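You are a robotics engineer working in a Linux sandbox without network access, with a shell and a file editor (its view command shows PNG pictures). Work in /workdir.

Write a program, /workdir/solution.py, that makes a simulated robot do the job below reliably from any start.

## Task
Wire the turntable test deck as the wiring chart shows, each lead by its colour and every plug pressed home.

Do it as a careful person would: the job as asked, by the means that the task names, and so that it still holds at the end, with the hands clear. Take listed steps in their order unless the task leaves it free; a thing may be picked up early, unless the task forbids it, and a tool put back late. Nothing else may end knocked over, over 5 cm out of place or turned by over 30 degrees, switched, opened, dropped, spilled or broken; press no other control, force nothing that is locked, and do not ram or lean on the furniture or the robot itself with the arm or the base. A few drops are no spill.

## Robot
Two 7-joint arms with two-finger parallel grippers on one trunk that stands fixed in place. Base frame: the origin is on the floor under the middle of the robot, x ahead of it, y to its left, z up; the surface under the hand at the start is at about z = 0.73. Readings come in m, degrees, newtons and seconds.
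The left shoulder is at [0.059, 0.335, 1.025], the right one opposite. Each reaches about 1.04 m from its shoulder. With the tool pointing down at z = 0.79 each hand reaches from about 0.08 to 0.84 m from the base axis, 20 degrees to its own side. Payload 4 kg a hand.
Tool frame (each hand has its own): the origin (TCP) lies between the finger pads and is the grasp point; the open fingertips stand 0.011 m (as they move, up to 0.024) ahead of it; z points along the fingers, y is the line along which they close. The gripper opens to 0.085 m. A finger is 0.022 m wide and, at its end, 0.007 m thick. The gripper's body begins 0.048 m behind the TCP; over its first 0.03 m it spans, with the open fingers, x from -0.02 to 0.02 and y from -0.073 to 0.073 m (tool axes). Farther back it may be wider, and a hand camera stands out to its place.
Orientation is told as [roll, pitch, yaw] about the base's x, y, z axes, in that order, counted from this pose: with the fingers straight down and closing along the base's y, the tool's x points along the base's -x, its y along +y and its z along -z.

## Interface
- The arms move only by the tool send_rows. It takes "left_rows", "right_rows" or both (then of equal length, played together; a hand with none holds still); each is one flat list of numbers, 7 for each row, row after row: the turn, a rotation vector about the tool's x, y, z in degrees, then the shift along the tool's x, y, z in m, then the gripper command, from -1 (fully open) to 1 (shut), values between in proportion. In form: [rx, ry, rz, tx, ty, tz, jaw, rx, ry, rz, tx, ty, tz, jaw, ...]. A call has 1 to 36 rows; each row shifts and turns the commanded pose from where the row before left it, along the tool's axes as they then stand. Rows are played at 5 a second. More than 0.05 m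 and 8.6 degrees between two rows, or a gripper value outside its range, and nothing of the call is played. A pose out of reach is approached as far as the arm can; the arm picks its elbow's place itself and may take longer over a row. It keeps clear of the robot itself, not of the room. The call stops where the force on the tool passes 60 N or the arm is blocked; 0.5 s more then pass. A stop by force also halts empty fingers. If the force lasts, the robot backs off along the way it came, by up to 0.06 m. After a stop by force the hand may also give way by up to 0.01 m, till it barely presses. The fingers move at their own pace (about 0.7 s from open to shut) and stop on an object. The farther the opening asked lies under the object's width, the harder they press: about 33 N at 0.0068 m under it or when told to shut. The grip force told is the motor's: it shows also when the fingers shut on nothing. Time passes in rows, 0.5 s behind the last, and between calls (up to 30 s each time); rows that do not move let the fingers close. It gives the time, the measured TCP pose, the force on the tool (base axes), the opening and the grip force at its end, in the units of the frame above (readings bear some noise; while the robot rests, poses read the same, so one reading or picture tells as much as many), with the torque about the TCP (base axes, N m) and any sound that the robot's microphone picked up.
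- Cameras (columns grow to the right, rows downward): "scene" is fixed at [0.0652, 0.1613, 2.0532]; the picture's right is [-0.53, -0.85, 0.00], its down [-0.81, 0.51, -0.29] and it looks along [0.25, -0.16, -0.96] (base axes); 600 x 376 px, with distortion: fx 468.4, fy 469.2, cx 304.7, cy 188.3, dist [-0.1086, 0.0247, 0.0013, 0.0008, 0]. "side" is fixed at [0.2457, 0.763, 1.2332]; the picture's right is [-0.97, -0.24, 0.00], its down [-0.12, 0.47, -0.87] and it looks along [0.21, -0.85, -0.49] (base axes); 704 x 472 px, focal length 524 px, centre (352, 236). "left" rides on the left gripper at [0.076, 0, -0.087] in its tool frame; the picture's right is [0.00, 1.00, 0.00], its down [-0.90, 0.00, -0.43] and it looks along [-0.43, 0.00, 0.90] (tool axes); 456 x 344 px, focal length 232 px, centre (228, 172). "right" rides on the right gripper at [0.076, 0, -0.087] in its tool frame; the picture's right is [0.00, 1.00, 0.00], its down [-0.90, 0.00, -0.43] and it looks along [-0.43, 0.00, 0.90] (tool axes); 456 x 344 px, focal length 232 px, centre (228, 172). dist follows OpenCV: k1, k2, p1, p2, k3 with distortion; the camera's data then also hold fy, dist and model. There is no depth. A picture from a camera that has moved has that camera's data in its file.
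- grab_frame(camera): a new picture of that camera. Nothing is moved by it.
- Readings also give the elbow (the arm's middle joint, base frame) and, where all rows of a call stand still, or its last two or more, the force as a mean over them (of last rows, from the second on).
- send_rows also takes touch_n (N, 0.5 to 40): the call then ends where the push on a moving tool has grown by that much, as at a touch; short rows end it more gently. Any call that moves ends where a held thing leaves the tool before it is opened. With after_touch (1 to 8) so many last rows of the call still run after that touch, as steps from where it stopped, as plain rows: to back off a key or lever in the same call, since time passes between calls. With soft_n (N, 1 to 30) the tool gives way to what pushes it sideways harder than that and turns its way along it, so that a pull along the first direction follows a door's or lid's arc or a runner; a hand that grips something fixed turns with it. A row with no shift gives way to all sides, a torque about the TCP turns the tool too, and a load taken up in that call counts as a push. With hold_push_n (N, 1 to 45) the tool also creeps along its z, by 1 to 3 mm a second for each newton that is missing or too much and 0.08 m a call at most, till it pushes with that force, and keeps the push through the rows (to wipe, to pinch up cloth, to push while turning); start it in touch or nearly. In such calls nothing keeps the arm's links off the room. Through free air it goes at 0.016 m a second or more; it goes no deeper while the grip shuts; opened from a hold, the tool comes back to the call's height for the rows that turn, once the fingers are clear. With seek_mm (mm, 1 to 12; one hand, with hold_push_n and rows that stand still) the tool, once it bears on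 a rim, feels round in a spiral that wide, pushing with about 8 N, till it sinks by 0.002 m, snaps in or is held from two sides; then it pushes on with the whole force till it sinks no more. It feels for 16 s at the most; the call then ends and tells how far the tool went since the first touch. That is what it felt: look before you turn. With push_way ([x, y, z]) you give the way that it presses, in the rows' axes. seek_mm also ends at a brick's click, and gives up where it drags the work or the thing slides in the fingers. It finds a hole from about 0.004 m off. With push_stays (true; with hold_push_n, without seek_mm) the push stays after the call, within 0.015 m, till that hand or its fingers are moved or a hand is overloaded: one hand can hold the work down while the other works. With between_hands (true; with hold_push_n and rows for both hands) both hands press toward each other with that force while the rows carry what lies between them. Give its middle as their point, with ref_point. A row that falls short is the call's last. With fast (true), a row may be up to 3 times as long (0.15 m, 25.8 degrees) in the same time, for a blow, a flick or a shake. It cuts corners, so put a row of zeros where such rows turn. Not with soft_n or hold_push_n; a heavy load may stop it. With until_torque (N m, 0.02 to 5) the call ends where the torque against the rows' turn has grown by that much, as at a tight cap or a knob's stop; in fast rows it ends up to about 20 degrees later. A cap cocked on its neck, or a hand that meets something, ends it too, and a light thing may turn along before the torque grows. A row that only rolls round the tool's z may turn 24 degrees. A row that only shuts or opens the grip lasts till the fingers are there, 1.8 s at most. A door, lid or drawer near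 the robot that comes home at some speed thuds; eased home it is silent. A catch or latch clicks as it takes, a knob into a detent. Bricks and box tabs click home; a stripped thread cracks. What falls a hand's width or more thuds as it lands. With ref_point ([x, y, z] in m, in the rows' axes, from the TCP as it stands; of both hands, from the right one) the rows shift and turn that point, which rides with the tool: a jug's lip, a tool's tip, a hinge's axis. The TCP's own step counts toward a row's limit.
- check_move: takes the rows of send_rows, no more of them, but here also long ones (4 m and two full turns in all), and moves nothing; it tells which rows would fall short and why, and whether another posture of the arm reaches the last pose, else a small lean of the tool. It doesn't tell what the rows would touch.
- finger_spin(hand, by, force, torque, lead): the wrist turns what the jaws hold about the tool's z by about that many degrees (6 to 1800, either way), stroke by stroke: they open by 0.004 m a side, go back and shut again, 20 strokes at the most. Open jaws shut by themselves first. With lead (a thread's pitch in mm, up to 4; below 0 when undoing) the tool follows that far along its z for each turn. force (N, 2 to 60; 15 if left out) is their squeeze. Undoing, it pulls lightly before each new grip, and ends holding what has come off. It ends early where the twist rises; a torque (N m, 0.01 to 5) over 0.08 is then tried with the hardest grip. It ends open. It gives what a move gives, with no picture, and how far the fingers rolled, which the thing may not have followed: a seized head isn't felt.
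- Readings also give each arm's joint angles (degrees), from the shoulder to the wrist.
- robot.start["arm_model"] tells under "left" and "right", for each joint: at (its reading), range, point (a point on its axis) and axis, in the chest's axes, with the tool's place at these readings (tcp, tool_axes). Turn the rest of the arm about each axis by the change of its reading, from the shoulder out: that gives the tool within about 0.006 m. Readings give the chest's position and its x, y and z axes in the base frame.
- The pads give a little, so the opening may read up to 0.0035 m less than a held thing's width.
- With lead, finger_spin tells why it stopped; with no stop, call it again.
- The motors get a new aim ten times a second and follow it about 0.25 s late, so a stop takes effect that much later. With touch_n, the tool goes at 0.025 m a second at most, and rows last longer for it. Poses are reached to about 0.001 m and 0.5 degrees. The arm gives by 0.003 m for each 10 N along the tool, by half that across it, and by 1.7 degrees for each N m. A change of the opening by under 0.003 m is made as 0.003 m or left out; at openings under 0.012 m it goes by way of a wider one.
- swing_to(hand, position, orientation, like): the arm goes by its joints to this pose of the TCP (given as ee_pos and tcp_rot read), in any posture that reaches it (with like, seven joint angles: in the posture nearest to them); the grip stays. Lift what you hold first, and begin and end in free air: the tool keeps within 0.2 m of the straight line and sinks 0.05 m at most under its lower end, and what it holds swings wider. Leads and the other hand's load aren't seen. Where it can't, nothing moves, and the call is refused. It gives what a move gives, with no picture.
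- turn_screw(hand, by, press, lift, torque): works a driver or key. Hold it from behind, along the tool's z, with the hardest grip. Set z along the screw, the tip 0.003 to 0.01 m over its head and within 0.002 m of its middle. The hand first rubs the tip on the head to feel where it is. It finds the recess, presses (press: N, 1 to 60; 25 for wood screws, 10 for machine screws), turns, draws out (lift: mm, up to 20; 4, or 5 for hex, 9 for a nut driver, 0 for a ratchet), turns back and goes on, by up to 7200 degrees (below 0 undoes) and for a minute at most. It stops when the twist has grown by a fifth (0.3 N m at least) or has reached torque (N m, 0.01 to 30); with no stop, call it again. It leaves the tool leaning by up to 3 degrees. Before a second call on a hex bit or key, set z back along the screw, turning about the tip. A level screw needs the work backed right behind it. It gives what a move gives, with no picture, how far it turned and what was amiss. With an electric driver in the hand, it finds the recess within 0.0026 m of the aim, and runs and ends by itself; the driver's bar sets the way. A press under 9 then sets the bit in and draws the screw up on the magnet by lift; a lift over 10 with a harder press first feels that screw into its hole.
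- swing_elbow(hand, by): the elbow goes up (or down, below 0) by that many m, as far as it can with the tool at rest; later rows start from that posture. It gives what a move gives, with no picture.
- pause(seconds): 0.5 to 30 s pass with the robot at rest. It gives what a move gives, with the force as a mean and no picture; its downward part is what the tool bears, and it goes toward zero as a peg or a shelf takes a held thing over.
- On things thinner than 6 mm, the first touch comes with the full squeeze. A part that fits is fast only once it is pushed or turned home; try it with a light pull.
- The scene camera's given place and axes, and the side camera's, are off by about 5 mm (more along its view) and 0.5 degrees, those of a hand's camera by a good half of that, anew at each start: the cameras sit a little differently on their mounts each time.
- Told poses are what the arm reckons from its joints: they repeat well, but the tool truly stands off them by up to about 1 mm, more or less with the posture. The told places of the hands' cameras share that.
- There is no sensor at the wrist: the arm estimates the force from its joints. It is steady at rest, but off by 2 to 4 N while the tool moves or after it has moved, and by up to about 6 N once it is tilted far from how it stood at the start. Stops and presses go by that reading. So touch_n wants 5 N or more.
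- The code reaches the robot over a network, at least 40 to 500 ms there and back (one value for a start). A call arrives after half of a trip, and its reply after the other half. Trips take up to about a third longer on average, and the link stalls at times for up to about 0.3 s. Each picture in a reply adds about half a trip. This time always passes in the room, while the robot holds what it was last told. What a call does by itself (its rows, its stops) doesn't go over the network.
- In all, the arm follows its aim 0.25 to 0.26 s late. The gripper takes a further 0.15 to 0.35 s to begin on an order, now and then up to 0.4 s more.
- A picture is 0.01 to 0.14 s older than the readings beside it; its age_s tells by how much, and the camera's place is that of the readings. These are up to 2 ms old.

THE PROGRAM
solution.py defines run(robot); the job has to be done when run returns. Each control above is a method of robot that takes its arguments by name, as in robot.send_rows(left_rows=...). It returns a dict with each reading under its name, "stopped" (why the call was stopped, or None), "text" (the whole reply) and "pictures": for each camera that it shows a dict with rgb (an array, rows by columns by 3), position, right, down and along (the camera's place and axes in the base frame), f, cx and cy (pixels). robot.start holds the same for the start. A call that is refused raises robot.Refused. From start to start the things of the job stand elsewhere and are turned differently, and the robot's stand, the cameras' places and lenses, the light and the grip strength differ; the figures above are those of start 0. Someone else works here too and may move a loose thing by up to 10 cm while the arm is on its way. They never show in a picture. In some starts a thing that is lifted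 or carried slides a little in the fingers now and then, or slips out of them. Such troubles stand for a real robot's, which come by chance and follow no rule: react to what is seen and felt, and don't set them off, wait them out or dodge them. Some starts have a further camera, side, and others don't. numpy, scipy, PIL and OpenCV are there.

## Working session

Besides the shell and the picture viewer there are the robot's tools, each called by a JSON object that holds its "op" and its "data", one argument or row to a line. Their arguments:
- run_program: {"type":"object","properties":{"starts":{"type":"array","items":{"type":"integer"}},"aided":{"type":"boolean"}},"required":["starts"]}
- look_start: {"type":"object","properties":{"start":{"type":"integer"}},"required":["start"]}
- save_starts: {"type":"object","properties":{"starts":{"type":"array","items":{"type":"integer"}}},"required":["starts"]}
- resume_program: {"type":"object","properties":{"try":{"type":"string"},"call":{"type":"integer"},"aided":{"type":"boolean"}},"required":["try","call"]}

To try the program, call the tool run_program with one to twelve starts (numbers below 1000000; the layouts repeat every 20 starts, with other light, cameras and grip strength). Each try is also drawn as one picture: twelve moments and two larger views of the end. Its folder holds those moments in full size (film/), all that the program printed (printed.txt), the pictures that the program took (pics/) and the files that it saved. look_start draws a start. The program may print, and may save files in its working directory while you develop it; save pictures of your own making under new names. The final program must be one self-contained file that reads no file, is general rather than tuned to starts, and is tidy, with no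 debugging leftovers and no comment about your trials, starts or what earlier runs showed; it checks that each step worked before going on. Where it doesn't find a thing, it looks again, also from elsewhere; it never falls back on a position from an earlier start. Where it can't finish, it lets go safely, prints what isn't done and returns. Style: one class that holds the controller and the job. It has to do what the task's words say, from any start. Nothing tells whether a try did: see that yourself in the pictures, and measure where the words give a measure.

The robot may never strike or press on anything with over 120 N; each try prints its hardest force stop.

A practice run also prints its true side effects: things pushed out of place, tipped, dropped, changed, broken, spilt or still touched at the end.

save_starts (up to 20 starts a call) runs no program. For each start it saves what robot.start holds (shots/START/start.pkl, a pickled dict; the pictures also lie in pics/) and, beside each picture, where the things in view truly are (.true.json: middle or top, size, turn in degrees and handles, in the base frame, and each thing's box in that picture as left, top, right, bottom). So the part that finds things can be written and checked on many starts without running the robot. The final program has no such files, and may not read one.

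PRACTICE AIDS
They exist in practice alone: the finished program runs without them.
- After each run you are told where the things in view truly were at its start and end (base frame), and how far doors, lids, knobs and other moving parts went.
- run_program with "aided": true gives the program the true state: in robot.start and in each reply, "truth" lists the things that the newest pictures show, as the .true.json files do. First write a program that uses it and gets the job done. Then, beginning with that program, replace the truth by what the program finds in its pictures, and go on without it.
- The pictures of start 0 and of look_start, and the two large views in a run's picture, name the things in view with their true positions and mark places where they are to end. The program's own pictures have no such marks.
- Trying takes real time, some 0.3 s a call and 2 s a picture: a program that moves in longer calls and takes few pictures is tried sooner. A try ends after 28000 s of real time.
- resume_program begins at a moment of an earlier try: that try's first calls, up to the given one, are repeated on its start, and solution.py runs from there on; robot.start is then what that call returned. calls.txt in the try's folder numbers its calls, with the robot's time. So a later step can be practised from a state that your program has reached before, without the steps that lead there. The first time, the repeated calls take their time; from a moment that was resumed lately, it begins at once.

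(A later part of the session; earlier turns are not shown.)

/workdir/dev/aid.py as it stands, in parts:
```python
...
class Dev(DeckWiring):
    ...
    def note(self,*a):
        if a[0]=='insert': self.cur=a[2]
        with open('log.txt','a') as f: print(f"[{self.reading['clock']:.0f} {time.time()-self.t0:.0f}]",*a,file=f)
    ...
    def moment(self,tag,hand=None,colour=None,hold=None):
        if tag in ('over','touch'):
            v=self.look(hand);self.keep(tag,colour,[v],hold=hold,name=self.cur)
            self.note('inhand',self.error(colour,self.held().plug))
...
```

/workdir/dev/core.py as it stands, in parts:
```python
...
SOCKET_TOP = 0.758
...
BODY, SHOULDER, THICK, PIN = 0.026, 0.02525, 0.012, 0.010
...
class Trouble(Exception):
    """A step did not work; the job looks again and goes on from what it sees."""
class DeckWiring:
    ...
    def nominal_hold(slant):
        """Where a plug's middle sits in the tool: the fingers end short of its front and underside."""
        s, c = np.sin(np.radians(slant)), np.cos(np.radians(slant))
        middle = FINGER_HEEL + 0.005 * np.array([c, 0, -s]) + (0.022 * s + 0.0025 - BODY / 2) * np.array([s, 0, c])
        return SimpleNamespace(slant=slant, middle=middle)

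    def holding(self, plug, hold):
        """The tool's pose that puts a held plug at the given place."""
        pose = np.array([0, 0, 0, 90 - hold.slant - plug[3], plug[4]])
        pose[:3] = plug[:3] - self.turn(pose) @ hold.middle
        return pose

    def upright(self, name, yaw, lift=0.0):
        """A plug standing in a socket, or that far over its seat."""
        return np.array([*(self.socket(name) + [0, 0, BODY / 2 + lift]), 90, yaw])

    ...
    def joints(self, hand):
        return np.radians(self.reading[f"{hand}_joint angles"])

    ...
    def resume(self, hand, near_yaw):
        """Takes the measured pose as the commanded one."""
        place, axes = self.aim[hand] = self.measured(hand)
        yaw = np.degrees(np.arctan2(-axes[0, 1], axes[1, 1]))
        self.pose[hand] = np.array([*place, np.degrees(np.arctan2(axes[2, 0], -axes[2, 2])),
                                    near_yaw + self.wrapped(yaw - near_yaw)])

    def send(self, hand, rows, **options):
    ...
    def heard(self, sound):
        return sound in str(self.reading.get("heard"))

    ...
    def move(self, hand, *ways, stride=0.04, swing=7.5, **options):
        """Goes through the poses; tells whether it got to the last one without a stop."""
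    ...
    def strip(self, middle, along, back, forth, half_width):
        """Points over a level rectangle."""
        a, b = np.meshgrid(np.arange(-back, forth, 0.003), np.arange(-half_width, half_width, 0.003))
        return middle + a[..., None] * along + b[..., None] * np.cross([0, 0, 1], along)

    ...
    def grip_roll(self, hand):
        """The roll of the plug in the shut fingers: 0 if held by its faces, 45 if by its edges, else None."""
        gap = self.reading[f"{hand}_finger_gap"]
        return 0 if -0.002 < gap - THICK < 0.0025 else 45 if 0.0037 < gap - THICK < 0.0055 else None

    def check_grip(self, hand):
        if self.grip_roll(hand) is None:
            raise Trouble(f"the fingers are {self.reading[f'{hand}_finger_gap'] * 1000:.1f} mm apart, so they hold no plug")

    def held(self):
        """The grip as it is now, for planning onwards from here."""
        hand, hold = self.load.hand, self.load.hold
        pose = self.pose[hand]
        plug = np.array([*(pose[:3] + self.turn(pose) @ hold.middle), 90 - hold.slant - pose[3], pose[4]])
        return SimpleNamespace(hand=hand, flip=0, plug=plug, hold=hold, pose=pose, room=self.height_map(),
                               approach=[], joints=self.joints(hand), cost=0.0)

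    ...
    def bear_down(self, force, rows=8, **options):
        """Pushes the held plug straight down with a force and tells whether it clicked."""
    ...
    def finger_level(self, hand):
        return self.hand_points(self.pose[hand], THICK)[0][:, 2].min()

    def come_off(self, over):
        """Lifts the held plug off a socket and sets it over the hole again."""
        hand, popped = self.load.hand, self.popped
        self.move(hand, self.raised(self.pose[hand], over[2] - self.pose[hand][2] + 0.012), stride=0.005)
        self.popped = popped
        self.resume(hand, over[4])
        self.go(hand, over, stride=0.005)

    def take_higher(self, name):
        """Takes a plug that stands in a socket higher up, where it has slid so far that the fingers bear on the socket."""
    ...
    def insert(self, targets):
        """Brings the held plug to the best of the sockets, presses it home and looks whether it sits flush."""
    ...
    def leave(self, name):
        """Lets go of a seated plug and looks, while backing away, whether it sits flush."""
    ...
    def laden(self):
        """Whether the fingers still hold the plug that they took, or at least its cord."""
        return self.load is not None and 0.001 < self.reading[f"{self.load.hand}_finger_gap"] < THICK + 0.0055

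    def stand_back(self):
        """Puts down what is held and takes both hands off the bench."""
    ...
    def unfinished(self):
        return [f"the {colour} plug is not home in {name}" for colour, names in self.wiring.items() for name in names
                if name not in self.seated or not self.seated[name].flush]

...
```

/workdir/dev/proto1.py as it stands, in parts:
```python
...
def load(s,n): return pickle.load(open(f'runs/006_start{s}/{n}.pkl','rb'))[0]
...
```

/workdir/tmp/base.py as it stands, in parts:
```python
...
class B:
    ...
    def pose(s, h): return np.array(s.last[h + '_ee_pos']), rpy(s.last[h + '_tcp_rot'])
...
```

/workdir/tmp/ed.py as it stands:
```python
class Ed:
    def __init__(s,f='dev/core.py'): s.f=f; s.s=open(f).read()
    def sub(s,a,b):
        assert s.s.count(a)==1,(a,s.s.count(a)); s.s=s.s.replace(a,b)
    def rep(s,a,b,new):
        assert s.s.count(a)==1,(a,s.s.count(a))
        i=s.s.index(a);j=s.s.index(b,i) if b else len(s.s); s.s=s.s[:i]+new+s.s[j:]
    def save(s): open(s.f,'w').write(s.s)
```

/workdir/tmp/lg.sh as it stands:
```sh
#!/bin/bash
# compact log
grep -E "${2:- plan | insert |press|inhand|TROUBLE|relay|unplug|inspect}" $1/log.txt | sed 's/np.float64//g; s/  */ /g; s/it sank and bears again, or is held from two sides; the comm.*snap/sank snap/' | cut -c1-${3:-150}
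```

```bash
cd /workdir && cat > tmp/pr.py <<'E'
import sys,re
for d in sys.argv[1:]:
    print('==',d[-12:]); cur=None
    def flush():
        if cur: print(' '.join(cur))
    for l in open(d+'/log.txt'):
        l=re.sub(r'\s+',' ',l.strip()); m=re.match(r'\[(\d+) \d+\] (\S+) ?(.*)',l)
        if not m: continue
        t,k,r=m.groups()
        if k=='insert': flush(); p=r.split(); cur=[t,p[1],'1st' if p[2]!='None' else '2nd','s'+p[4][:2]]; n=0
        elif cur is None: continue
        elif k=='inhand' and n==0: n=1; cur.append(r.replace('err ','').replace('yaw ','y').replace('tilt ','t'))
        elif k=='press':
            v=re.findall(r'\[([^\]]*)\]',r); z=float(v[0].split()[2]); f=r.split()[0]
            if f!='6': cur.append(f"|{f}{'s' if 'seek' in r else ''}{'!' if 'snap' in r else ''}:{(z-0.771)*1000:.1f}"+('T' if 'seek' in r and r.endswith(tuple('0123456789')) else '')+(f"/{float(v[0].split()[3])-90:.0f}" if 'seek' in r else ''))
        elif k=='miss':
            v=np=re.findall(r'[-\d.]+',r[r.index('['):]); 
            if max(abs(float(v[0])),abs(float(v[1])))>2: cur.append(f"({v[0]},{v[1]})")
        elif k in('higher','cord','shuffle'): cur.append(k.upper()+(r if k=='cord' else ''))
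        elif k=='pinch': cur.append('z'+r.split('true z ')[-1].split()[0]+(' PINCH' if float(r.split()[1])>0.8 else ''))
        elif k=='TROUBLE': cur.append('TR:'+r[-22:]); flush(); cur=None
    flush()
E
python tmp/pr.py runs/029_start3* | cut -c1-170
```

```text
== 029_start341
138 OUT 1st s52 [-1.4 0.3 0.2] y-0 t1 |10:9.6 |10s:5.9/4 (-3.2,2.7) |32!:0.7 z0
269 COM 2nd s51 [-0.2 -0.2 -0.6] y1 t2 |10!:0.1 |32:0.2 |42:-2.5 HIGHER |32:-1.1 |42:-7.0 TR:did not go home in COM
383 COM 2nd s51 [-2.8 -1.5 0.4] y-3 t2 |10:9.8 |10s:5.3/-0 |32!:0.8 z0
478 IN 1st s52 [ 1.2 0.2 -1. ] y-0 t15 |10:9.3 |10s:6.1/1 (5.5,2.) |32:4.1 |42:-2.1 HIGHER |32:-6.1 |42:-7.7 TR: did not go home in IN
629 IN 1st s45 [-0.1 -0.4 0.3] y0 t3 |10:6.3 |32!:1.0 z0
740 L 2nd s57 [-1.5 -1.2 -0.9] y-1 t1 |10:8.3 |10s:5.1/1 (-2.2,0.) |32!:-0.2 z0
847 A 1st s52 [-2.3 -0.6 -0.2] y0 t1 |10:10.4 |10s:5.6/1 (-3.4,1.1) |32!:1.4 z0
1028 NO 2nd s52 [ 0.5 -0.6 -0.3] y-1 t1 |10:6.3 |32!:0.1 z0
1120 B 1st s58 [-0.1 -0.5 -0.3] y0 t1 |10:5.1 |32!:0.4 z0
1217 N 2nd s52 [ 0.2 -0.2 -1.2] y0 t2 |10:4.9 |32!:-0.7 z0
== 029_start342
138 OUT 1st s52 [0.1 0.4 1.1] y0 t0 |10:9.4 |10s:5.9T/1 |10:10.3 |10s:5.4T/2 TR:did not go home in OUT
314 OUT 1st s44 [1.9 0.7 0.4] y-0 t2 |10:8.9 |10s:5.3T/1 |10:9.6 |10s:4.4T/0 TR:did not go home in OUT
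498 OUT 1st s45 [0.4 2.3 1.1] y39 t1 |10:9.9 |10s:5.1T/-0 |10:8.7 |10s:5.3/1 (-4.7,-5.3) |32:2.8 |42:-9.9 HIGHER |32:-0.6 |42:-8.6 TR:did not go home in OUT
688 OUT 1st s52 [-0.3 -1.8 -0.2] y-44 t3 |10:9.5 |10s:5.8/-0 (-2.7,-2.6) |32:-2.6 |42:-2.5 HIGHER |32!:-3.1 z0
828 COM 2nd s52 [ 1.4 -0.1 0.8] y29 t2 |10:7.2 (2.1,-0.1) |32:4.1 |42:-1.3 HIGHER |32!:-3.4 z0
937 L 1st s45 [ 0.3 -0.1 -0.2] y-0 t1 |10!:2.2 |32:0.8 |42:-6.2 HIGHER |32:-0.2 |42:-9.8 TR:g did not go home in L
1104 IN 1st s52 [-0.2 -0.4 0.4] y-1 t1 |10:9.6 |10s:4.6T/1 |10:9.9 |10s:4.1T/1 TR: did not go home in IN
1277 IN 1st s51 [ 0. -0.2 -0.1] y1 t2 |10:8.2 |10s!:0.7/-1 |32:-0.9 |42:-1.5 HIGHER |32:-0.9 |42:-7.4 TR: did not go home in IN
1437 IN 1st s58 [ 0.2 0.4 -0.3] y1 t1 |10:3.9 |32!:-0.1 z0 PINCH
1564 L 1st s58 [ 0.5 -0.2 0.1] y1 t1 |10:5.1 |32!:0.7 z0
1676 IN 2nd s52 [0.9 0. 0.6] y-0 t3 |10:6.6 |32!:1.3 z0
1789 NO 1st s39 [ 0.4 -0.4 0.3] y-0 t0 |10:5.9 |32!:0.8 z0
1901 A 2nd s45 [ 0.1 -0.5 0.3] y1 t1 |10:9.4 |10s:6.2/-0 |32!:1.3 z0
2002 B 1st s45 [-0.8 -0.3 0.1] y0 t3 |10:9.9 |10s:4.5T/1 |10:8.9 |10s:-0.1/1 (7.4,-3.2) |32:-2.2 |42:-2.2 HIGHER TR:, so they hold no plug
2159 N 1st s52 [ 0.5 -0.3 0.6] y1 t1 |10:9.8 |10s:5.1T/2 |10:10.1 |10s:5.1T/1 TR:g did not go home in N
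2338 N 1st s52 [0.2 0.4 0.1] y-0 t0 |10:6.5 |32!:0.8 z0
2445 B 2nd s57 [-0.4 0.3 1. ] y-0 t0 |10:9.2 |10s:5.8T/0 |10:9.8 |10s:5.8T/1 TR:g did not go home in B
2581 B 2nd s51 [-0.2 -0.4 -0.1] y-1 t0 |10:9.0 |10s:5.2T/1 |10:9.6 |10s:5.4/0 (-4.8,-1.) |32:3.2 |42!:-6.4 HIGHER |32:-0.7 |42:-7.4 z0
== 029_start346
134 OUT 1st s51 [-0.3 -0.8 0.7] y0 t1 |10:8.9 |10s!:1.2/0 |32:1.0 |42:1.0 TR:did not go home in OUT
279 OUT 1st s45 [-0. 0.2 0.8] y-0 t1 |10:9.8 |10s:6.8/0 (-2.5,0.4) |32!:1.4 z0
404 COM 2nd s44 [-1.2 -0.2 0.2] y-1 t1 |10:8.9 |10s:3.1/1 |32!:0.6 z0
500 IN 1st s52 [ 0.2 -1.1 -0.7] y-0 t0 |10:8.5 |10s:4.7T/1 |10:9.6 |10s:5.2/0 |32!:0.7 z0
635 L 2nd s52 [-0. -0.5 -0.6] y-0 t1 |10:3.9 |32!:-0.3 z0
726 A 1st s52 [-0.2 -0. 2.5] y0 t3 |10:8.6 |10s:7.9/4 |10:9.5 |10s:8.6/3 TR:g did not go home in A
872 NO 1st s58 [ 0.3 -0.3 -0.9] y0 t0 |10:8.4 |10s:4.9/1 |32!:0.6 z0
994 A 2nd s52 [ 0.6 -0.9 0.1] y-1 t1 |10:6.9 |32!:1.1 z0
1076 B 1st s52 [0.7 0.1 1.4] y0 t8 |10:8.7 |10s:6.3T/-0 |10:10.2 |10s:6.3/1 |32:4.0 |42!:2.9 z0
1223 N 2nd s52 [ 0.1 -0.7 0.2] y0 t1 |10:8.9 |10s:5.9/-1 |32!:0.9 z0
== 029_start347
168 OUT 1st s58 [-0.8 -0.1 0. ] y-1 t1 |10:9.8 |10s:5.7T/-0 |10:9.9 |10s:5.2/2 (-6.,2.4) |32:3.2 |42:-2.0 HIGHER |32!:-5.2 z0
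435 COM 2nd s51 [-0.6 0.2 0.2] y0 t2 |10:5.9 |32!:1.0 z0
541 IN 1st s45 [-0.3 0.4 0. ] y-0 t2 |10:6.5 |32!:0.9 z0
667 L 2nd s52 [ 0.6 0.1 -0.2] y-1 t2 |10:5.9 |32!:0.0 z0
782 A 1st s58 [-1. 1.6 0.5] y0 t3 |10:9.4 |10s:5.2T/1 |10:9.6 |10s:5.3/-0 (-4.3,1.5) |32!:-0.1 z0
935 NO 2nd s51 [ 0.7 -0.6 -0.1] y-2 t1 |10:8.4 |10s:4.0T/0 |10:7.8 |10s:3.3T/0 TR: did not go home in NO
1084 NO 2nd s38 [-0.1 1. 1. ] y0 t1 |10:9.5 |10s:5.7/1 (-2.9,1.5) |32!:1.7 z0
1198 B 1st s45 [ 0.9 0.6 -0.2] y-0 t0 |10:4.8 |32!:0.5 z0
1314 N 2nd s57 [0.1 0.7 1.3] y-0 t3 |10:7.8 |10s:3.6T/0 |10:8.9 |10s:3.9/1 (-4.1,-0.6) |32!:-0.8 z0
== 029_start351
145 OUT 1st s51 [1.4 0.8 1.8] y1 t1 |10:8.0 |10s:7.2/1 |32!:1.0 z0
275 COM 2nd s52 [-0.7 -0.6 0.2] y-0 t0 |10:9.5 |10s:4.3T/1 |10:9.0 |10s:0.4/0 (7.,-0.1) |32:-0.9 |42:-3.3 HIGHER TR:, so they hold no plug
456 OUT 1st s51 [0.6 0.9 0.3] y0 t0 |10:8.2 |10s:5.2T/1 |10:8.6 |10s:5.3T/1 TR:did not go home in OUT
635 COM 1st s52 [ 0.7 0.4 -0.2] y-0 t2 |10:5.8 |32!:0.3 z0
751 OUT 2nd s45 [-1.5 0.8 0.2] y-0 t2 |10:9.8 |10s:5.0T/1 |10:9.1 |10s:4.5/4 (-6.1,1.7) |32:2.1 |42:-3.3 HIGHER |32!:-3.5 z0
901 IN 1st s52 [-0.5 -0.2 1.3] y0 t1 |10:10.2 |10s:5.8T/1 |10:10.2 |10s:5.8/1 (-6.,-1.7) |32!:-0.9 HIGHER |32:-1.6 |42:-8.1 z0
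1072 L 2nd s52 [-0.2 0.5 -1. ] y0 t0 |10:7.3 |32!:-0.5 z0
1201 NO 1st s52 [-0.5 -0.9 0.2] y-0 t0 |10:8.6 |10s:3.6T/0 |10:8.8 |10s:-0.2/0 (8.5,0.2) |32:-3.6 |42:-3.6 HIGHER TR:, so they hold no plug
1350 A 1st s58 [ 0.1 -0.1 0.1] y0 t1 |10:9.1 |10s:5.8/1 (-2.5,-1.5) |32!:0.9 z0
1494 NO 2nd s58 [ 0.6 -0.8 0.4] y-1 t0 |10:9.8 |10s:5.6T/1 |10:10.5 |10s:5.5/-0 |32!:0.7 z0
1628 B 1st s51 [0.6 0.6 0.4] y0 t1 |10:7.6 |10s:5.2T/2 |10:10.1 |10s:5.3T/-1 TR:g did not go home in B
1801 N 1st s52 [ 0.3 -0.1 -0.4] y-1 t1 |10:6.1 |32!:0.2 z0
1913 B 2nd s52 [-0.7 0.3 -0.1] y-0 t1 |10:9.3 |10s:6.6/-0 |32!:0.4 z0
== 029_start357
140 OUT 1st s58 [ 0.7 -0.1 -0.4] y-0 t3 |10!:1.2 |32:-0.5 |42:-2.4 HIGHER |32:-1.5 |42:-7.2 TR:did not go home in OUT
304 OUT 1st s52 [-0.1 0.2 -0.1] y2 t2 |10:4.9 |32!:-0.1 z0
560 COM 2nd s58 [-1.1 -0.6 1.9] y-0 t3 |10:6.7 |32!:2.1 z0
657 L 1st s51 [ 1. -0.4 0.6] y0 t5 |10:7.5 (2.4,-0.7) |32!:1.6 z0
765 IN 2nd s44 [ 0.3 -0.6 0.7] y0 t3 |10:6.8 |32!:1.8 z0
866 NO 1st s52 [-0.3 0.1 0.1] y0 t0 |10:8.9 |10s:5.3T/2 |10:8.9 |10s:5.4/1 (-6.5,-1.7) |32:3.7 |42:-10.5 HIGHER |32:0.0 |42:-6.1 TR: did not go home in NO
1057 A 1st s52 [-0.7 0. -0.1] y-0 t0 |10:8.7 |10s:6.0/2 |32!:0.3 z0
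1168 NO 2nd s45 [-0.2 0.1 1.3] y0 t4 |10:7.2 |32!:1.6 z0 PINCH
1201 NO 2nd s45 [ 0.4 -1.1 -0.4] y-1 t1 |10:5.6 |32!:0.6 z0 PINCH
1282 B 1st s51 [-0.2 -0.8 1.3] y-0 t3 |10:6.7 |32!:1.8 z0
1379 N 2nd s58 [-0.7 -0.9 0.6] y1 t2 |10:5.7 |32!:1.1 z0
```

```bash
cd /workdir && python - <<'E'
import sys; sys.path.insert(0,'tmp')
from ed import Ed
e=Ed()
e.sub('''        self.popped = False
        self.parked =''','''        self.popped = self.clicked = False
        self.parked =''')
e.sub('''        self.popped |= self.heard("pop")
''','''        self.popped |= self.heard("pop")
        self.clicked |= self.heard("snap")
''')
e.rep('''    def bear_down(self''','''    def finger_level(self, hand):''','''    def bear_down(self, force, rows=8, **options):
        """Pushes the held plug straight down with a force."""
        hand = self.load.hand
        down = [-float(part) for part in self.aim[hand][1][2]]
        self.send(hand, [[0] * 6 + [1]] * rows, push_way=down, hold_push_n=force, **options)
        self.resume(hand, self.pose[hand][4])
        self.note("press", force, options, self.reading.get("heard"), np.round(self.held().plug, 4), self.reading[f"{hand}_wrist_force"], round(self.finger_level(hand) - SOCKET_TOP, 4), str(self.reading["stopped"])[30:50])
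        self.check_grip(hand)

    def push_down(self):
        """Presses the held plug in, harder if it has not clicked, and eases off again."""
        self.bear_down(32)
        if not self.clicked:
            self.bear_down(42)
        self.bear_down(6, rows=5)

    def in_hole(self, name):
        miss = self.held().plug[:3] - self.upright(name, 0)[:3]
        self.note("miss", name, np.round(miss * 1000, 1))
        return self.clicked or (miss[2] < PIN - 0.0025 and np.hypot(*miss[:2]) < 0.008)

    def enter(self, name, over):
        """Sets the held plug's pin into a socket, feeling for the hole if it comes down on the rim."""
        hand = self.load.hand
        self.bear_down(20)
        self.moment("touch", self.load.hand, self.load.colour, self.load.hold)
        if self.in_hole(name):
            return True
        self.bear_down(8, rows=5)
        for spiral in (4, 8):
            self.bear_down(10, rows=3, seek_mm=spiral)
            if self.in_hole(name):
                drift = np.clip(self.pose[hand][:2] - over[:2], -0.0015, 0.0015)
                self.move(hand, np.r_[over[:2] + drift, self.pose[hand][2], over[3:]], stride=0.002)
                return True
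            self.come_off(over)
        return False

    def press_home(self, name):
        """Presses the held plug into the socket under it and tells whether it clicked home."""
        hand = self.load.hand
        over = self.pose[hand]
        self.clicked = False
        if self.enter(name, over):
            self.push_down()
            if self.finger_level(hand) < SOCKET_TOP + 0.001:
                self.take_higher(name)
                self.push_down()
            if not self.clicked:
                self.come_off(over)
        return self.clicked

''')
e.sub('''        clicked = self.push_down()
        self.leave(name)
        return clicked
''','''        self.clicked = False
        self.push_down()
        self.leave(name)
        return self.clicked
''')
e.save()
E
cat dev/core.py dev/aid.py > solution.py; python -c "import solution"
```

```text
(no output)
```

{"op": "run_program", "data": {
  "starts": [342,351,366,367,362,375],
  "aided": true
}}

```text
start 342: the program ran to its end; ended at 1040 s after 614 calls; force stops 0; side effects: none; picture: runs/030_start342/film.png
truly, at the start (base frame, m): black lead middle [0.349, -0.116, 0.738]; black plug middle [0.264, -0.078, 0.736], turned -101.0 degrees; black plug middle [0.256, -0.121, 0.736], turned -101.0 degrees; red lead middle [0.409, 0.308, 0.734]; red plug middle [0.334, 0.357, 0.736], turned -116.0 degrees; red plug middle [0.314, 0.317, 0.736], turned -116.0 degrees; yellow lead middle [0.482, 0.304, 0.733]; yellow plug middle [0.389, 0.309, 0.736], turned -80.0 degrees; yellow plug middle [0.397, 0.266, 0.736], turned -80.0 degrees; blue lead middle [0.505, -0.204, 0.733]; blue plug middle [0.412, -0.22, 0.736], turned -67.0 degrees; blue plug middle [0.43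, -0.26, 0.736], turned -67.0 degrees; wiring chart middle [0.737, 0.036, 0.863], turned -104.0 degrees; scrap tray middle [0.419, 0.565, 0.742], turned -90.0 degrees; cable tie carton middle [0.839, 0.43, 0.75], turned -94.0 degrees; display lens middle [0.319, -0.4, 0.737], turned -85.0 degrees
truly, at the end (base frame, m): black lead middle [0.472, 0.192, 0.801]; black plug middle [0.404, 0.155, 0.767], turned -135.0 degrees; black plug middle [0.494, 0.158, 0.767], turned -75.0 degrees; red lead middle [0.502, 0.037, 0.777]; red plug middle [0.477, 0.005, 0.767], turned -89.0 degrees; red plug middle [0.494, 0.086, 0.767], turned -90.0 degrees; yellow lead middle [0.437, -0.009, 0.796]; yellow plug middle [0.404, -0.075, 0.767], turned -59.0 degrees; yellow plug middle [0.477, -0.035, 0.767], turned -15.0 degrees; blue lead middle [0.441, 0.078, 0.838]; blue plug middle [0.405, 0.025, 0.767], turned -75.0 degrees; blue plug middle [0.404, 0.115, 0.767], turned 120.0 degrees; circuit board middle [0.319, -0.535, 0.742], turned -92.0 degrees; rack hook middle [0.392, 0.712, 0.762], turned -90.0 degrees; scrap tray middle [0.419, 0.565, 0.742], turned -90.0 degrees; display lens middle [0.319, -0.4, 0.737], turned -85.0 degrees
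The deck is wired as the chart shows.

start 351: the program ran to its end; ended at 1069 s after 610 calls; force stops 0; side effects: none; picture: runs/030_start351/film.png
truly, at the start (base frame, m): black lead middle [0.434, -0.233, 0.733]; black plug middle [0.338, -0.238, 0.736], turned -59.0 degrees; black plug middle [0.361, -0.276, 0.736], turned -59.0 degrees; red lead middle [0.344, 0.171, 0.733]; red plug middle [0.258, 0.196, 0.736], turned -102.0 degrees; red plug middle [0.249, 0.153, 0.736], turned -102.0 degrees; yellow lead middle [0.498, 0.128, 0.733]; yellow plug middle [0.43, 0.189, 0.736], turned -122.0 degrees; yellow plug middle [0.406, 0.152, 0.736], turned -122.0 degrees; blue lead middle [0.336, -0.322, 0.733]; blue plug middle [0.251, -0.282, 0.736], turned -102.0 degrees; blue plug middle [0.242, -0.325, 0.736], turned -102.0 degrees; wiring chart middle [0.666, 0.057, 0.863], turned -94.0 degrees; scrap tray middle [0.419, 0.465, 0.742], turned -90.0 degrees; display lens middle [0.319, -0.5, 0.737], turned -85.0 degrees; cable tie carton middle [0.839, 0.33, 0.75], turned -94.0 degrees
truly, at the end (base frame, m): black lead middle [0.468, 0.094, 0.798]; black plug middle [0.494, 0.058, 0.767], turned -75.0 degrees; black plug middle [0.404, 0.055, 0.767], turned 45.0 degrees; red lead middle [0.529, -0.071, 0.81]; red plug middle [0.494, -0.014, 0.767], turned 165.0 degrees; red plug middle [0.477, -0.095, 0.767], turned -106.0 degrees; yellow lead middle [0.439, -0.111, 0.812]; yellow plug middle [0.477, -0.135, 0.767], turned -45.0 degrees; yellow plug middle [0.404, -0.174, 0.767], turned 45.0 degrees; blue lead middle [0.436, -0.033, 0.835]; blue plug middle [0.404, -0.075, 0.767], turned -165.0 degrees; blue plug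 middle [0.404, 0.015, 0.767], turned -60.0 degrees; circuit board middle [0.319, -0.635, 0.742], turned -92.0 degrees; rack hook middle [0.392, 0.612, 0.762], turned -90.0 degrees; display lens middle [0.319, -0.5, 0.737], turned -85.0 degrees; snap rivet middle [0.412, 0.765, 0.759], turned -90.0 degrees
The deck is wired as the chart shows.

start 366: the program ran to its end; ended at 1054 s after 622 calls; force stops 0; side effects: none; picture: runs/030_start366/film.png
truly, at the start (base frame, m): black lead middle [0.383, -0.099, 0.733]; black plug middle [0.317, -0.033, 0.736], turned -92.0 degrees; black plug middle [0.315, -0.077, 0.736], turned -92.0 degrees; red lead middle [0.391, 0.262, 0.733]; red plug middle [0.322, 0.325, 0.736], turned -119.0 degrees; red plug middle [0.3, 0.286, 0.736], turned -119.0 degrees; yellow lead middle [0.419, 0.201, 0.734]; yellow plug middle [0.349, 0.212, 0.736], turned -115.0 degrees; yellow plug middle [0.33, 0.172, 0.736], turned -115.0 degrees; blue lead middle [0.535, -0.307, 0.733]; blue plug middle [0.443, -0.286, 0.736], turned -89.0 degrees; blue plug middle [0.444, -0.33, 0.736], turned -89.0 degrees; wiring chart middle [0.774, -0.022, 0.863], turned -100.0 degrees; scrap tray middle [0.469, 0.565, 0.742], turned -90.0 degrees; display lens middle [0.369, -0.4, 0.737], turned -85.0 degrees
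truly, at the end (base frame, m): black lead middle [0.532, 0.141, 0.837]; black plug middle [0.454, 0.155, 0.767], turned -75.0 degrees; black plug middle [0.544, 0.158, 0.767], turned -75.0 degrees; red lead middle [0.56, 0.044, 0.78]; red plug middle [0.527, 0.005, 0.767], turned -45.0 degrees; red plug middle [0.544, 0.086, 0.767], turned -75.0 degrees; yellow lead middle [0.469, -0.021, 0.785]; yellow plug middle [0.454, -0.075, 0.767], turned -120.0 degrees; yellow plug middle [0.527, -0.035, 0.767], turned -30.0 degrees; blue lead middle [0.501, 0.074, 0.815]; blue plug middle [0.454, 0.115, 0.767], turned -60.0 degrees; blue plug middle [0.454, 0.025, 0.767], turned -75.0 degrees; circuit board middle [0.369, -0.535, 0.742], turned -92.0 degrees; rack hook middle [0.442, 0.712, 0.762], turned -90.0 degrees; scrap tray middle [0.469, 0.565, 0.742], turned -90.0 degrees; display lens middle [0.369, -0.4, 0.737], turned -85.0 degrees
The deck is wired as the chart shows.

start 367: the program ran to its end; ended at 1007 s after 614 calls; force stops 0; side effects: none; picture: runs/030_start367/film.png
truly, at the start (base frame, m): black lead middle [0.391, -0.251, 0.733]; black plug middle [0.328, -0.182, 0.736], turned -125.0 degrees; black plug middle [0.303, -0.219, 0.736], turned -122.0 degrees; red lead middle [0.499, 0.363, 0.733]; red plug middle [0.406, 0.374, 0.736], turned -83.0 degrees; red plug middle [0.411, 0.331, 0.736], turned -83.0 degrees; yellow lead middle [0.352, 0.139, 0.742]; yellow plug middle [0.307, 0.133, 0.736], turned -113.0 degrees; yellow plug middle [0.29, 0.092, 0.736], turned -113.0 degrees; blue lead middle [0.354, -0.258, 0.734]; blue plug middle [0.266, -0.291, 0.736], turned -55.0 degrees; blue plug middle [0.29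, -0.328, 0.736], turned -56.0 degrees; wiring chart middle [0.683, -0.047, 0.863], turned -106.0 degrees
truly, at the end (base frame, m): black lead middle [0.47, 0.063, 0.793]; black plug middle [0.494, 0.108, 0.767], turned -135.0 degrees; black plug middle [0.404, 0.105, 0.767], turned -119.0 degrees; red lead middle [0.469, -0.026, 0.79]; red plug middle [0.494, 0.036, 0.767], turned -89.0 degrees; red plug middle [0.477, -0.045, 0.767], turned 90.0 degrees; yellow lead middle [0.469, -0.083, 0.785]; yellow plug middle [0.477, -0.085, 0.767], turned -179.0 degrees; yellow plug middle [0.404, -0.125, 0.767], turned -135.0 degrees; blue lead middle [0.437, 0.014, 0.834]; blue plug middle [0.404, -0.025, 0.767], turned -165.0 degrees; blue plug middle [0.404, 0.065, 0.767], turned -60.0 degrees; circuit board middle [0.319, -0.585, 0.742], turned -92.0 degrees; rack hook middle [0.392, 0.662, 0.762], turned -90.0 degrees; display lens middle [0.319, -0.45, 0.737], turned -85.0 degrees; scrap tray middle [0.419, 0.515, 0.742], turned -90.0 degrees
The deck is wired as the chart shows.

start 362: the program ran to its end; ended at 975 s after 588 calls; force stops 0; side effects: none; picture: runs/030_start362/film.png
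truly, at the start (base frame, m): black lead middle [0.348, -0.116, 0.738]; black plug middle [0.264, -0.078, 0.736], turned -101.0 degrees; black plug middle [0.256, -0.121, 0.736], turned -101.0 degrees; red lead middle [0.409, 0.308, 0.734]; red plug middle [0.334, 0.357, 0.736], turned -116.0 degrees; red plug middle [0.314, 0.317, 0.736], turned -116.0 degrees; yellow lead middle [0.482, 0.303, 0.733]; yellow plug middle [0.389, 0.309, 0.736], turned -80.0 degrees; yellow plug middle [0.397, 0.266, 0.736], turned -80.0 degrees; blue lead middle [0.505, -0.204, 0.733]; blue plug middle [0.412, -0.22, 0.736], turned -67.0 degrees; blue plug middle [0.429, -0.26, 0.736], turned -67.0 degrees; display lens middle [0.319, -0.4, 0.737], turned -85.0 degrees; wiring chart middle [0.737, 0.036, 0.863], turned -104.0 degrees; backing plate middle [0.504, -0.505, 0.736], turned -88.0 degrees; scrap tray middle [0.419, 0.565, 0.742], turned -90.0 degrees
truly, at the end (base frame, m): black lead middle [0.444, 0.127, 0.798]; black plug middle [0.494, 0.158, 0.767], turned -75.0 degrees; black plug middle [0.404, 0.155, 0.767], turned 1.0 degrees; red lead middle [0.507, 0.041, 0.778]; red plug middle [0.477, 0.005, 0.767], turned -45.0 degrees; red plug middle [0.494, 0.086, 0.767], turned -75.0 degrees; yellow lead middle [0.451, -0.088, 0.799]; yellow plug middle [0.404, -0.075, 0.767], turned -120.0 degrees; yellow plug middle [0.477, -0.035, 0.767], turned 120.0 degrees; blue lead middle [0.427, 0.094, 0.784]; blue plug middle [0.404, 0.025, 0.767], turned -75.0 degrees; blue plug middle [0.404, 0.115, 0.767], turned 119.0 degrees; circuit board middle [0.319, -0.535, 0.742], turned -92.0 degrees; rack hook middle [0.392, 0.712, 0.762], turned -90.0 degrees; scrap tray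 middle [0.419, 0.565, 0.742], turned -90.0 degrees; display lens middle [0.319, -0.4, 0.737], turned -85.0 degrees
The deck is wired as the chart shows.

start 375: the program ran to its end; ended at 1298 s after 688 calls; force stops 0; side effects: none; picture: runs/030_start375/film.png
truly, at the start (base frame, m): black lead middle [0.605, -0.222, 0.733]; black plug middle [0.512, -0.234, 0.736], turned -69.0 degrees; black plug middle [0.528, -0.275, 0.736], turned -69.0 degrees; red lead middle [0.586, 0.345, 0.733]; red plug middle [0.494, 0.36, 0.736], turned -86.0 degrees; red plug middle [0.497, 0.316, 0.736], turned -86.0 degrees; yellow lead middle [0.426, 0.171, 0.733]; yellow plug middle [0.357, 0.227, 0.736], turned -126.0 degrees; yellow plug middle [0.332, 0.191, 0.736], turned -126.0 degrees; blue lead middle [0.455, -0.336, 0.733]; blue plug middle [0.365, -0.309, 0.736], turned -93.0 degrees; blue plug middle [0.363, -0.353, 0.736], turned -93.0 degrees; display lens middle [0.369, -0.45, 0.737], turned -85.0 degrees; wiring chart middle [0.769, 0.073, 0.863], turned -94.0 degrees
truly, at the end (base frame, m): black lead middle [0.523, 0.137, 0.792]; black plug middle [0.454, 0.105, 0.767], turned -134.0 degrees; black plug middle [0.544, 0.108, 0.767], turned -89.0 degrees; red lead middle [0.577, -0.024, 0.821]; red plug middle [0.544, 0.036, 0.767], turned 149.0 degrees; red plug middle [0.528, -0.045, 0.767], turned -91.0 degrees; yellow lead middle [0.465, -0.062, 0.799]; yellow plug middle [0.454, -0.125, 0.767], turned -59.0 degrees; yellow plug middle [0.527, -0.084, 0.767], turned 30.0 degrees; blue lead middle [0.49, 0.016, 0.828]; blue plug middle [0.454, -0.025, 0.767], turned -150.0 degrees; blue plug middle [0.454, 0.065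, 0.767], turned -60.0 degrees; circuit board middle [0.369, -0.585, 0.742], turned -92.0 degrees; rack hook middle [0.442, 0.662, 0.762], turned -90.0 degrees; display lens middle [0.369, -0.45, 0.737], turned -85.0 degrees; scrap tray middle [0.469, 0.515, 0.742], turned -90.0 degrees
The deck is wired as the chart shows.
```

```bash
cd /workdir && cp dev/core.py dev/core_030.py && python tmp/pr.py runs/030_start3* | cut -c1-150
```

```text
== 030_start342
140 OUT 1st s51 [-0.1 0.2 0.4] y1 t1 |20:9.1 |8:9.1 |10s:6.5/2 (-2.4,-0.4) |32!:0.3 z0
265 COM 2nd s52 [ 0.3 -0.1 -0. ] y0 t1 |20:8.2 |8:6.1 |10s:4.3T/0 (-1.8,-2.3) |32:1.5 |42:-8.4 HIGHER |32!:-0.6 z1 PINCH
338 COM 2nd s52 [-0.4 -0.3 -1.8] y-1 t1 |20:4.2 |32!:-0.8 z0
434 L 1st s45 [ 0.5 -0.4 0.2] y-0 t1 |20!:0.7 |32:0.5 z0
538 IN 2nd s45 [-0.3 0.2 -0.3] y0 t1 |20!:0.7 |32:0.3 z0
636 NO 1st s39 [-0.5 -0.3 0.4] y-0 t1 |20!:1.4 |32:1.4 z0
747 A 2nd s52 [-0.1 -0.2 0.9] y-1 t0 |20:5.1 |32!:0.8 z0
841 B 1st s45 [-1.2 -0.4 1. ] y0 t3 |20:10.3 |8:10.3 |10s:6.9T/1 |32!:1.8 z0
975 N 2nd s52 [-0.1 0.1 0.3] y1 t1 |20!:0.8 |32:0.3 z0
== 030_start351
150 OUT 1st s52 [1.3 1.1 0.7] y1 t0 |20!:1.4 |32:1.2 z0
274 COM 2nd s52 [ 0.3 -0.3 0.1] y0 t1 |20:5.4 |32!:0.3 z0
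366 IN 1st s51 [-0.4 -0.1 0.5] y-0 t0 |20:9.9 |8:9.9 |10s:6.0T/1 |32!:0.8 z0
507 L 2nd s52 [-0.2 0.1 -0.7] y1 t1 |20:3.9 |32!:0.0 z0
637 NO 1st s52 [-0.7 -0.4 -0.3] y1 t0 |20!:0.7 |32:0.4 z0
750 A 2nd s58 [-1.7 0.9 1. ] y0 t3 |20:10.4 |8:10.4 |10s:6.1/1 (-3.5,0.6) |32!:0.9 z0
859 B 1st s45 [0. 0.9 0.9] y-0 t1 |20:5.7 |32!:1.5 z0
964 N 2nd s51 [-0.9 -0. -1. ] y0 t2 |20:8.3 |8:8.2 |10s:3.8T/2 (-6.,-2.) |32:1.8 |42!:-7.4 HIGHER |32:-2.4 z0
== 030_start362
138 OUT 1st s52 [-1. 0.6 -0.1] y0 t0 |20:10.0 |8:10.0 |10s:4.8T/2 (-4.3,-1.1) |32!:0.0 z0
265 COM 2nd s52 [-0.9 0.4 0.4] y-1 t1 |20:8.8 |8:8.6 |10s:6.2/1 (-2.6,-0.) |32!:1.0 z0
376 IN 1st s51 [ 0.7 0.5 -0.4] y0 t1 |20!:0.4 |32:0.3 z0
480 L 2nd s52 [ 1. 0.5 -0.7] y-1 t1 |20!:0.6 |32:0.5 z0
572 A 1st s45 [0.1 1.7 0.2] y0 t0 |20:9.5 |8:9.4 |10s!:2.3/1 |32:0.8 z0
685 NO 2nd s52 [-0.1 -2.5 0.6] y-0 t5 |20:9.1 |8:9.0 |10s:3.9T/1 (1.7,-6.5) |32!:-0.4 z0
796 B 1st s45 [-0.1 -0.5 1.4] y0 t3 |20!:1.9 |32:1.8 z0
900 N 2nd s51 [-0.8 -1. 1. ] y1 t2 |20:9.8 |8:9.8 |10s:5.7/0 |32!:1.5 z0
== 030_start366
148 OUT 1st s51 [0.9 0.7 0.3] y1 t1 |20!:0.3 |32:0.2 z0
264 COM 2nd s51 [-0.1 -0.2 0.6] y0 t2 |20:5.5 |32!:1.1 z0
365 IN 1st s52 [-0.1 -0. -0.5] y0 t0 |20:8.7 |8:8.6 |10s:4.5/0 |32!:-0.1 z0
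553 L 2nd s58 [ 0.7 0.3 -0. ] y-0 t1 |20!:0.6 |32:0.4 z0
650 NO 1st s57 [-0.4 1.2 1.2] y1 t1 |20!:1.6 |32:1.3 z0
772 A 2nd s52 [-0.5 -0.4 0.8] y-0 t2 |20!:1.7 |32:1.4 z0
857 B 1st s52 [-1.3 0. 1.1] y-0 t2 |20:10.2 |8:10.1 |10s:4.8T/2 (-6.4,-2.1) |32!:0.3 z0 PINCH
987 N 2nd s52 [ 0.4 0.1 -0.3] y-0 t3 |20:8.8 |8:8.7 |10s:3.5/0 |32!:0.3 z0
== 030_start367
145 OUT 1st s58 [ 0.1 -0.8 0.7] y0 t7 |20:5.3 |32!:1.6 z0
331 COM 2nd s52 [-0.4 0. -0.2] y0 t0 |20!:0.3 |32:0.1 z0
426 IN 1st s45 [ 0.1 -0.3 0.1] y-0 t1 |20!:1.0 |32:0.9 z0
539 L 2nd s51 [ 0.2 -0.6 0.4] y-1 t0 |20!:1.0 |32:0.9 z0
640 A 1st s58 [-1.4 0.8 0.1] y-0 t2 |20!:1.5 |32:1.2 z0
746 NO 2nd s51 [ 0.4 -1.3 0.2] y-2 t0 |20:5.7 |32!:0.6 z0
838 B 1st s44 [ 0.2 -1. 1.3] y-0 t6 |20:6.0 |32!:2.0 z0
941 N 2nd s52 [ 0.3 -0.6 -0.6] y-1 t1 |20!:0.4 |32:0.3 z0
== 030_start375
159 OUT 1st s57 [-2.1 0.5 0. ] y0 t3 |20:9.4 |8:9.4 |10s:6.5/0 |32!:1.1 z0
298 OUT 1st s58 [0.3 0.1 0. ] y-0 t3 |20!:0.8 |32:0.3 z0
427 COM 2nd s52 [-1.5 0.1 0.6] y-1 t5 |20!:1.6 |32:-1.8 HIGHER |32:-2.2 z0
621 L 1st s51 [ 0.3 -0.7 -0.2] y0 t0 |20!:-0.1 |32:-0.1 z0
742 IN 2nd s52 [-0.4 0.6 0.1] y-1 t4 |20:8.7 |8:8.7 |10s:6.2/-0 |32!:0.1 z0
869 NO 1st s57 [ 1.3 -2.3 -0.5] y-1 t3 |20:9.5 |8:9.5 |10s:3.6T/-1 |32!:-1.3 z0 PINCH
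1010 A 2nd s52 [-0.5 0.7 0.5] y0 t0 |20!:1.8 |32:1.6 z0
1113 B 1st s52 [ 0.3 -0.4 -0.9] y-1 t1 |20!:0.0 |32:0.0 z0
1224 N 2nd s57 [-1. 0.8 1.3] y-0 t1 |20!:2.1 |32:2.0 z0
```

```bash
cd /workdir && tmp/lg.sh runs/030_start375 "found|inspect|unplug|relay|plan|proud|pinch" 200 | sed -n 5,14p; python - <<'E'
import sys; sys.path.insert(0,'tmp')
from ed import Ed
e=Ed()
e.rep('''        self.tried["press", name, route.yaw] += 1''','''    def leave(self, name):''','''        self.tried["press", name, route.yaw] += 1
        pose = self.holding(self.upright(name, route.yaw, 0.002), self.nominal_hold(self.load.hold.slant))
        seat = SimpleNamespace(hand=hand, colour=self.load.colour, pose=pose, joints=self.joints(hand), roll=0, flush=False)
        try:
            if not self.press_home(name):
                raise Trouble(f"the plug did not go home in {name}")
        except Trouble:
            if not self.laden():
                self.seated[name], self.popped = seat, True
            raise
        seat.roll = self.grip_roll(hand)
        self.seated[name] = seat
        self.leave(name)

''')
e.sub("(miss[2] < PIN - 0.0025 and np.hypot(*miss[:2]) < 0.008)","(-0.005 < miss[2] < PIN - 0.0025 and np.hypot(*miss[:2]) < 0.008)")
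e.save()
E
grep -n "self.note\|self.moment\|self.keep\|self.error" dev/core.py | cut -c1-130 | awk -F: '{printf "%s ", $1}'; echo; awk 'length>120' dev/core.py | grep -v "self.note" | wc -l;  awk 'length>120 {print FNR": "length}' dev/core.py | tr '\n' ' '
```

```text
[138 88] inspect red [0.4979 0.3601 0.7379 2.2074 3.291 ] [0.85, 0.67] err [-1.1 -0.2 1.7] yaw -1 tilt 90
[138 89] inspect red [0.5013 0.3166 0.7383 1.9913 3.7233] [0.84, 0.65] err [-0.7 0.3 2.1] yaw -0 tilt 90
[145 96] plan red OUT 70 left 58 0.028 0 4.69
[213 172] proud OUT 1.25
[213 172] pinch OUT 0.03 true z 0 tilt 3
[245 192] found red [([0.637, 0.236, 0.738, -0.005, 264.163], 0.61)]
[245 193] found yellow [([0.331, 0.188, 0.736, 0.499, 324.737], 0.78), ([0.357, 0.224, 0.736, -0.057, 324.381], 0.68)]
[245 194] found blue [([0.37, -0.309, 0.737, -0.033, -2.602], 0.87), ([0.368, -0.353, 0.737, -0.002, -2.761], 0.88), ([0.484, -0.314, 0.737, -0.035, 173.929], 0.22)]
[245 196] found black [([0.962, 0.239, 0.737, -2.984, 182.347], 0.47), ([0.992, 0.24, 0.737, -2.964, 182.285], 0.46), ([0.933, 0.238, 0.737, 2.969, 2.228], 0.46), ([0.514, -0.232, 0.736, -0.211, 16.86
[269 209] inspect red [ 0.6417 0.237 0.7362 -0.8535 268.3059] [0.88, 0.64] err [-1.1 -0. 0.3] yaw -23 tilt 90
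319 320 362 372 401 416 432 558 642 799 819 820 857 865 880 900 984 1135 1187 1188 1213 1225 1237 1244 1286 1301 1306 1331 1381 1403 1410 1415 1457 1472 
21
320: 144 362: 172 556: 121 581: 125 608: 125 665: 121 698: 132 819: 125 888: 127 962: 124 974: 121 977: 127 979: 130 993: 126 997: 127 1013: 125 1028: 122 1081: 121 1129: 124 1133: 127 1154: 124 1225: 222 1283: 123 1301: 136 1309: 124 1403: 163 1489: 121 
```

```bash
cd /workdir && cat > tmp/wrap.py <<'E'
import sys; sys.path.insert(0,'tmp')
from ed import Ed
e=Ed()
e.sub('''class Trouble(Exception):
    """A step did not work; the job looks again and goes on from what it sees."""


class DeckWiring:
    def __init__(self, robot):
        self.robot = robot
''','''class DeckWiring:
    """The controller and the job.  A step that does not work raises; the job then looks again and goes on."""

    def __init__(self, robot):
        self.robot = robot
        self.troubles = (RuntimeError, ValueError, LookupError, robot.Refused)
''')
e.s=e.s.replace("except (Trouble, self.robot.Refused) as trouble","except self.troubles as trouble")
e.sub('''            except Trouble as trouble:
                self.note("TROUBLE laying", trouble)
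''','''            except self.troubles as trouble:
                self.note("TROUBLE laying", trouble)
                print(f"The {self.load.colour} plug is set down where it is: {trouble}.")
''')
e.sub("        except Trouble:\n","        except self.troubles:\n")
e.s=e.s.replace("raise Trouble(","raise RuntimeError(")
assert "Trouble" not in e.s
e.sub('''        self.stand_back()
        faults += self.unfinished()
''','''        try:
            self.stand_back()
        except self.troubles as trouble:
            faults.append(f"the hands are not parked, as {trouble}")
        faults += self.unfinished()
''')
e.save()
E
python tmp/wrap.py; python - <<'E'
L=open('/workdir/dev/core.py').read().split('\n')
for i,l in enumerate(L):
    if len(l)>120 and 'self.note' not in l: print(i+1,l)
E
```

```text
555             fit = least_squares(misfit, np.concatenate([self.deck, *self.mount.values()]), loss="soft_l1", x_scale=0.001)
580                 views += self.visit(hand, self.viewpoint(middle, pitch - 6 * attempt, (yaw + 12 * attempt) * side, distance))
607             evidence.append((view, np.clip((paper - light) / 0.5, 0, 1) * self.unhidden(view), points, weights / len(views)))
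664             glossy = ramp(cv2.morphologyEx(dark, cv2.MORPH_OPEN, np.ones((21, 21))), -0.35, -0.55) * ramp(dark, 0.5, 0.3)
697             kernel = sum(weight * part / part.sum() for weight, part in ((0.85, body), (0.25, tail), (-0.9, flanks), (-0.3, front)))
887         corners = self.socket(name) + np.c_[np.cos(angles), np.sin(angles), 0 * angles] * THICK / np.sqrt(2) + [0, 0, SHOULDER]
961                 cost += 2 * np.linalg.norm((transit[-1] - source)[:2]) + 4 * np.mean([self.over_deck(at) for at in transit])
973             if any(other.name == landing.name and abs(self.wrapped(other.way - landing.way)) < 25 for other in examined):
976             trailing = np.array([*(self.socket(landing.name) + TRAIL * landing.away)[:2], TABLE + 0.007, 0, landing.way + 180])
978             route = self.plan_route(self.grips(trailing, SLANTS[:3]), [self.target(landing.other, self.socket(landing.name))], 30)
992         """Each grip by which a hand gets to a lying plug; with a flip of 180 it is taken as if it lay the other way round."""
996         beside = [self.strip(plug[:3] + side * np.cross([0, 0, 0.015], along), along, 0.012, 0.016, 0.007) for side in (1, -1)]
1012                     grips.append(SimpleNamespace(hand=hand, seen=seen, flip=flip, plug=turned, hold=hold, pose=pose, gap=gap,
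1027             if self.is_clear(room, self.raised(pose, -0.001), 0.022) and self.is_clear(room, self.withdrawn(pose), 0.022):
1080                 if (not best or route.cost < best.cost) and (not ask or self.in_reach(grip.hand, grip.approach + whole)):
1128             plugs = [np.r_[grip.plug[:2], level, grip.plug[3:]], np.r_[laid[:2], level, laid[3:]], self.raised(laid, 0.001)]
1132             onward = all(self.plan_route(self.grips(spot + [0, 0, 0, 0, turn], SLANTS[:3]), targets, 40) for turn in (-12, 12))
1153             raise RuntimeError(f"the fingers are {self.reading[f'{hand}_finger_gap'] * 1000:.1f} mm apart, so they hold no plug")
1282         """Takes a plug that stands in a socket higher up, where it has slid so far that the fingers bear on the socket."""
1308         seat = SimpleNamespace(hand=hand, colour=self.load.colour, pose=pose, joints=self.joints(hand), roll=0, flush=False)
1489                 for colour in sorted(COLOURS, key=lambda colour: -sum(SOCKETS[name][0] for name in self.wiring[colour])):
```

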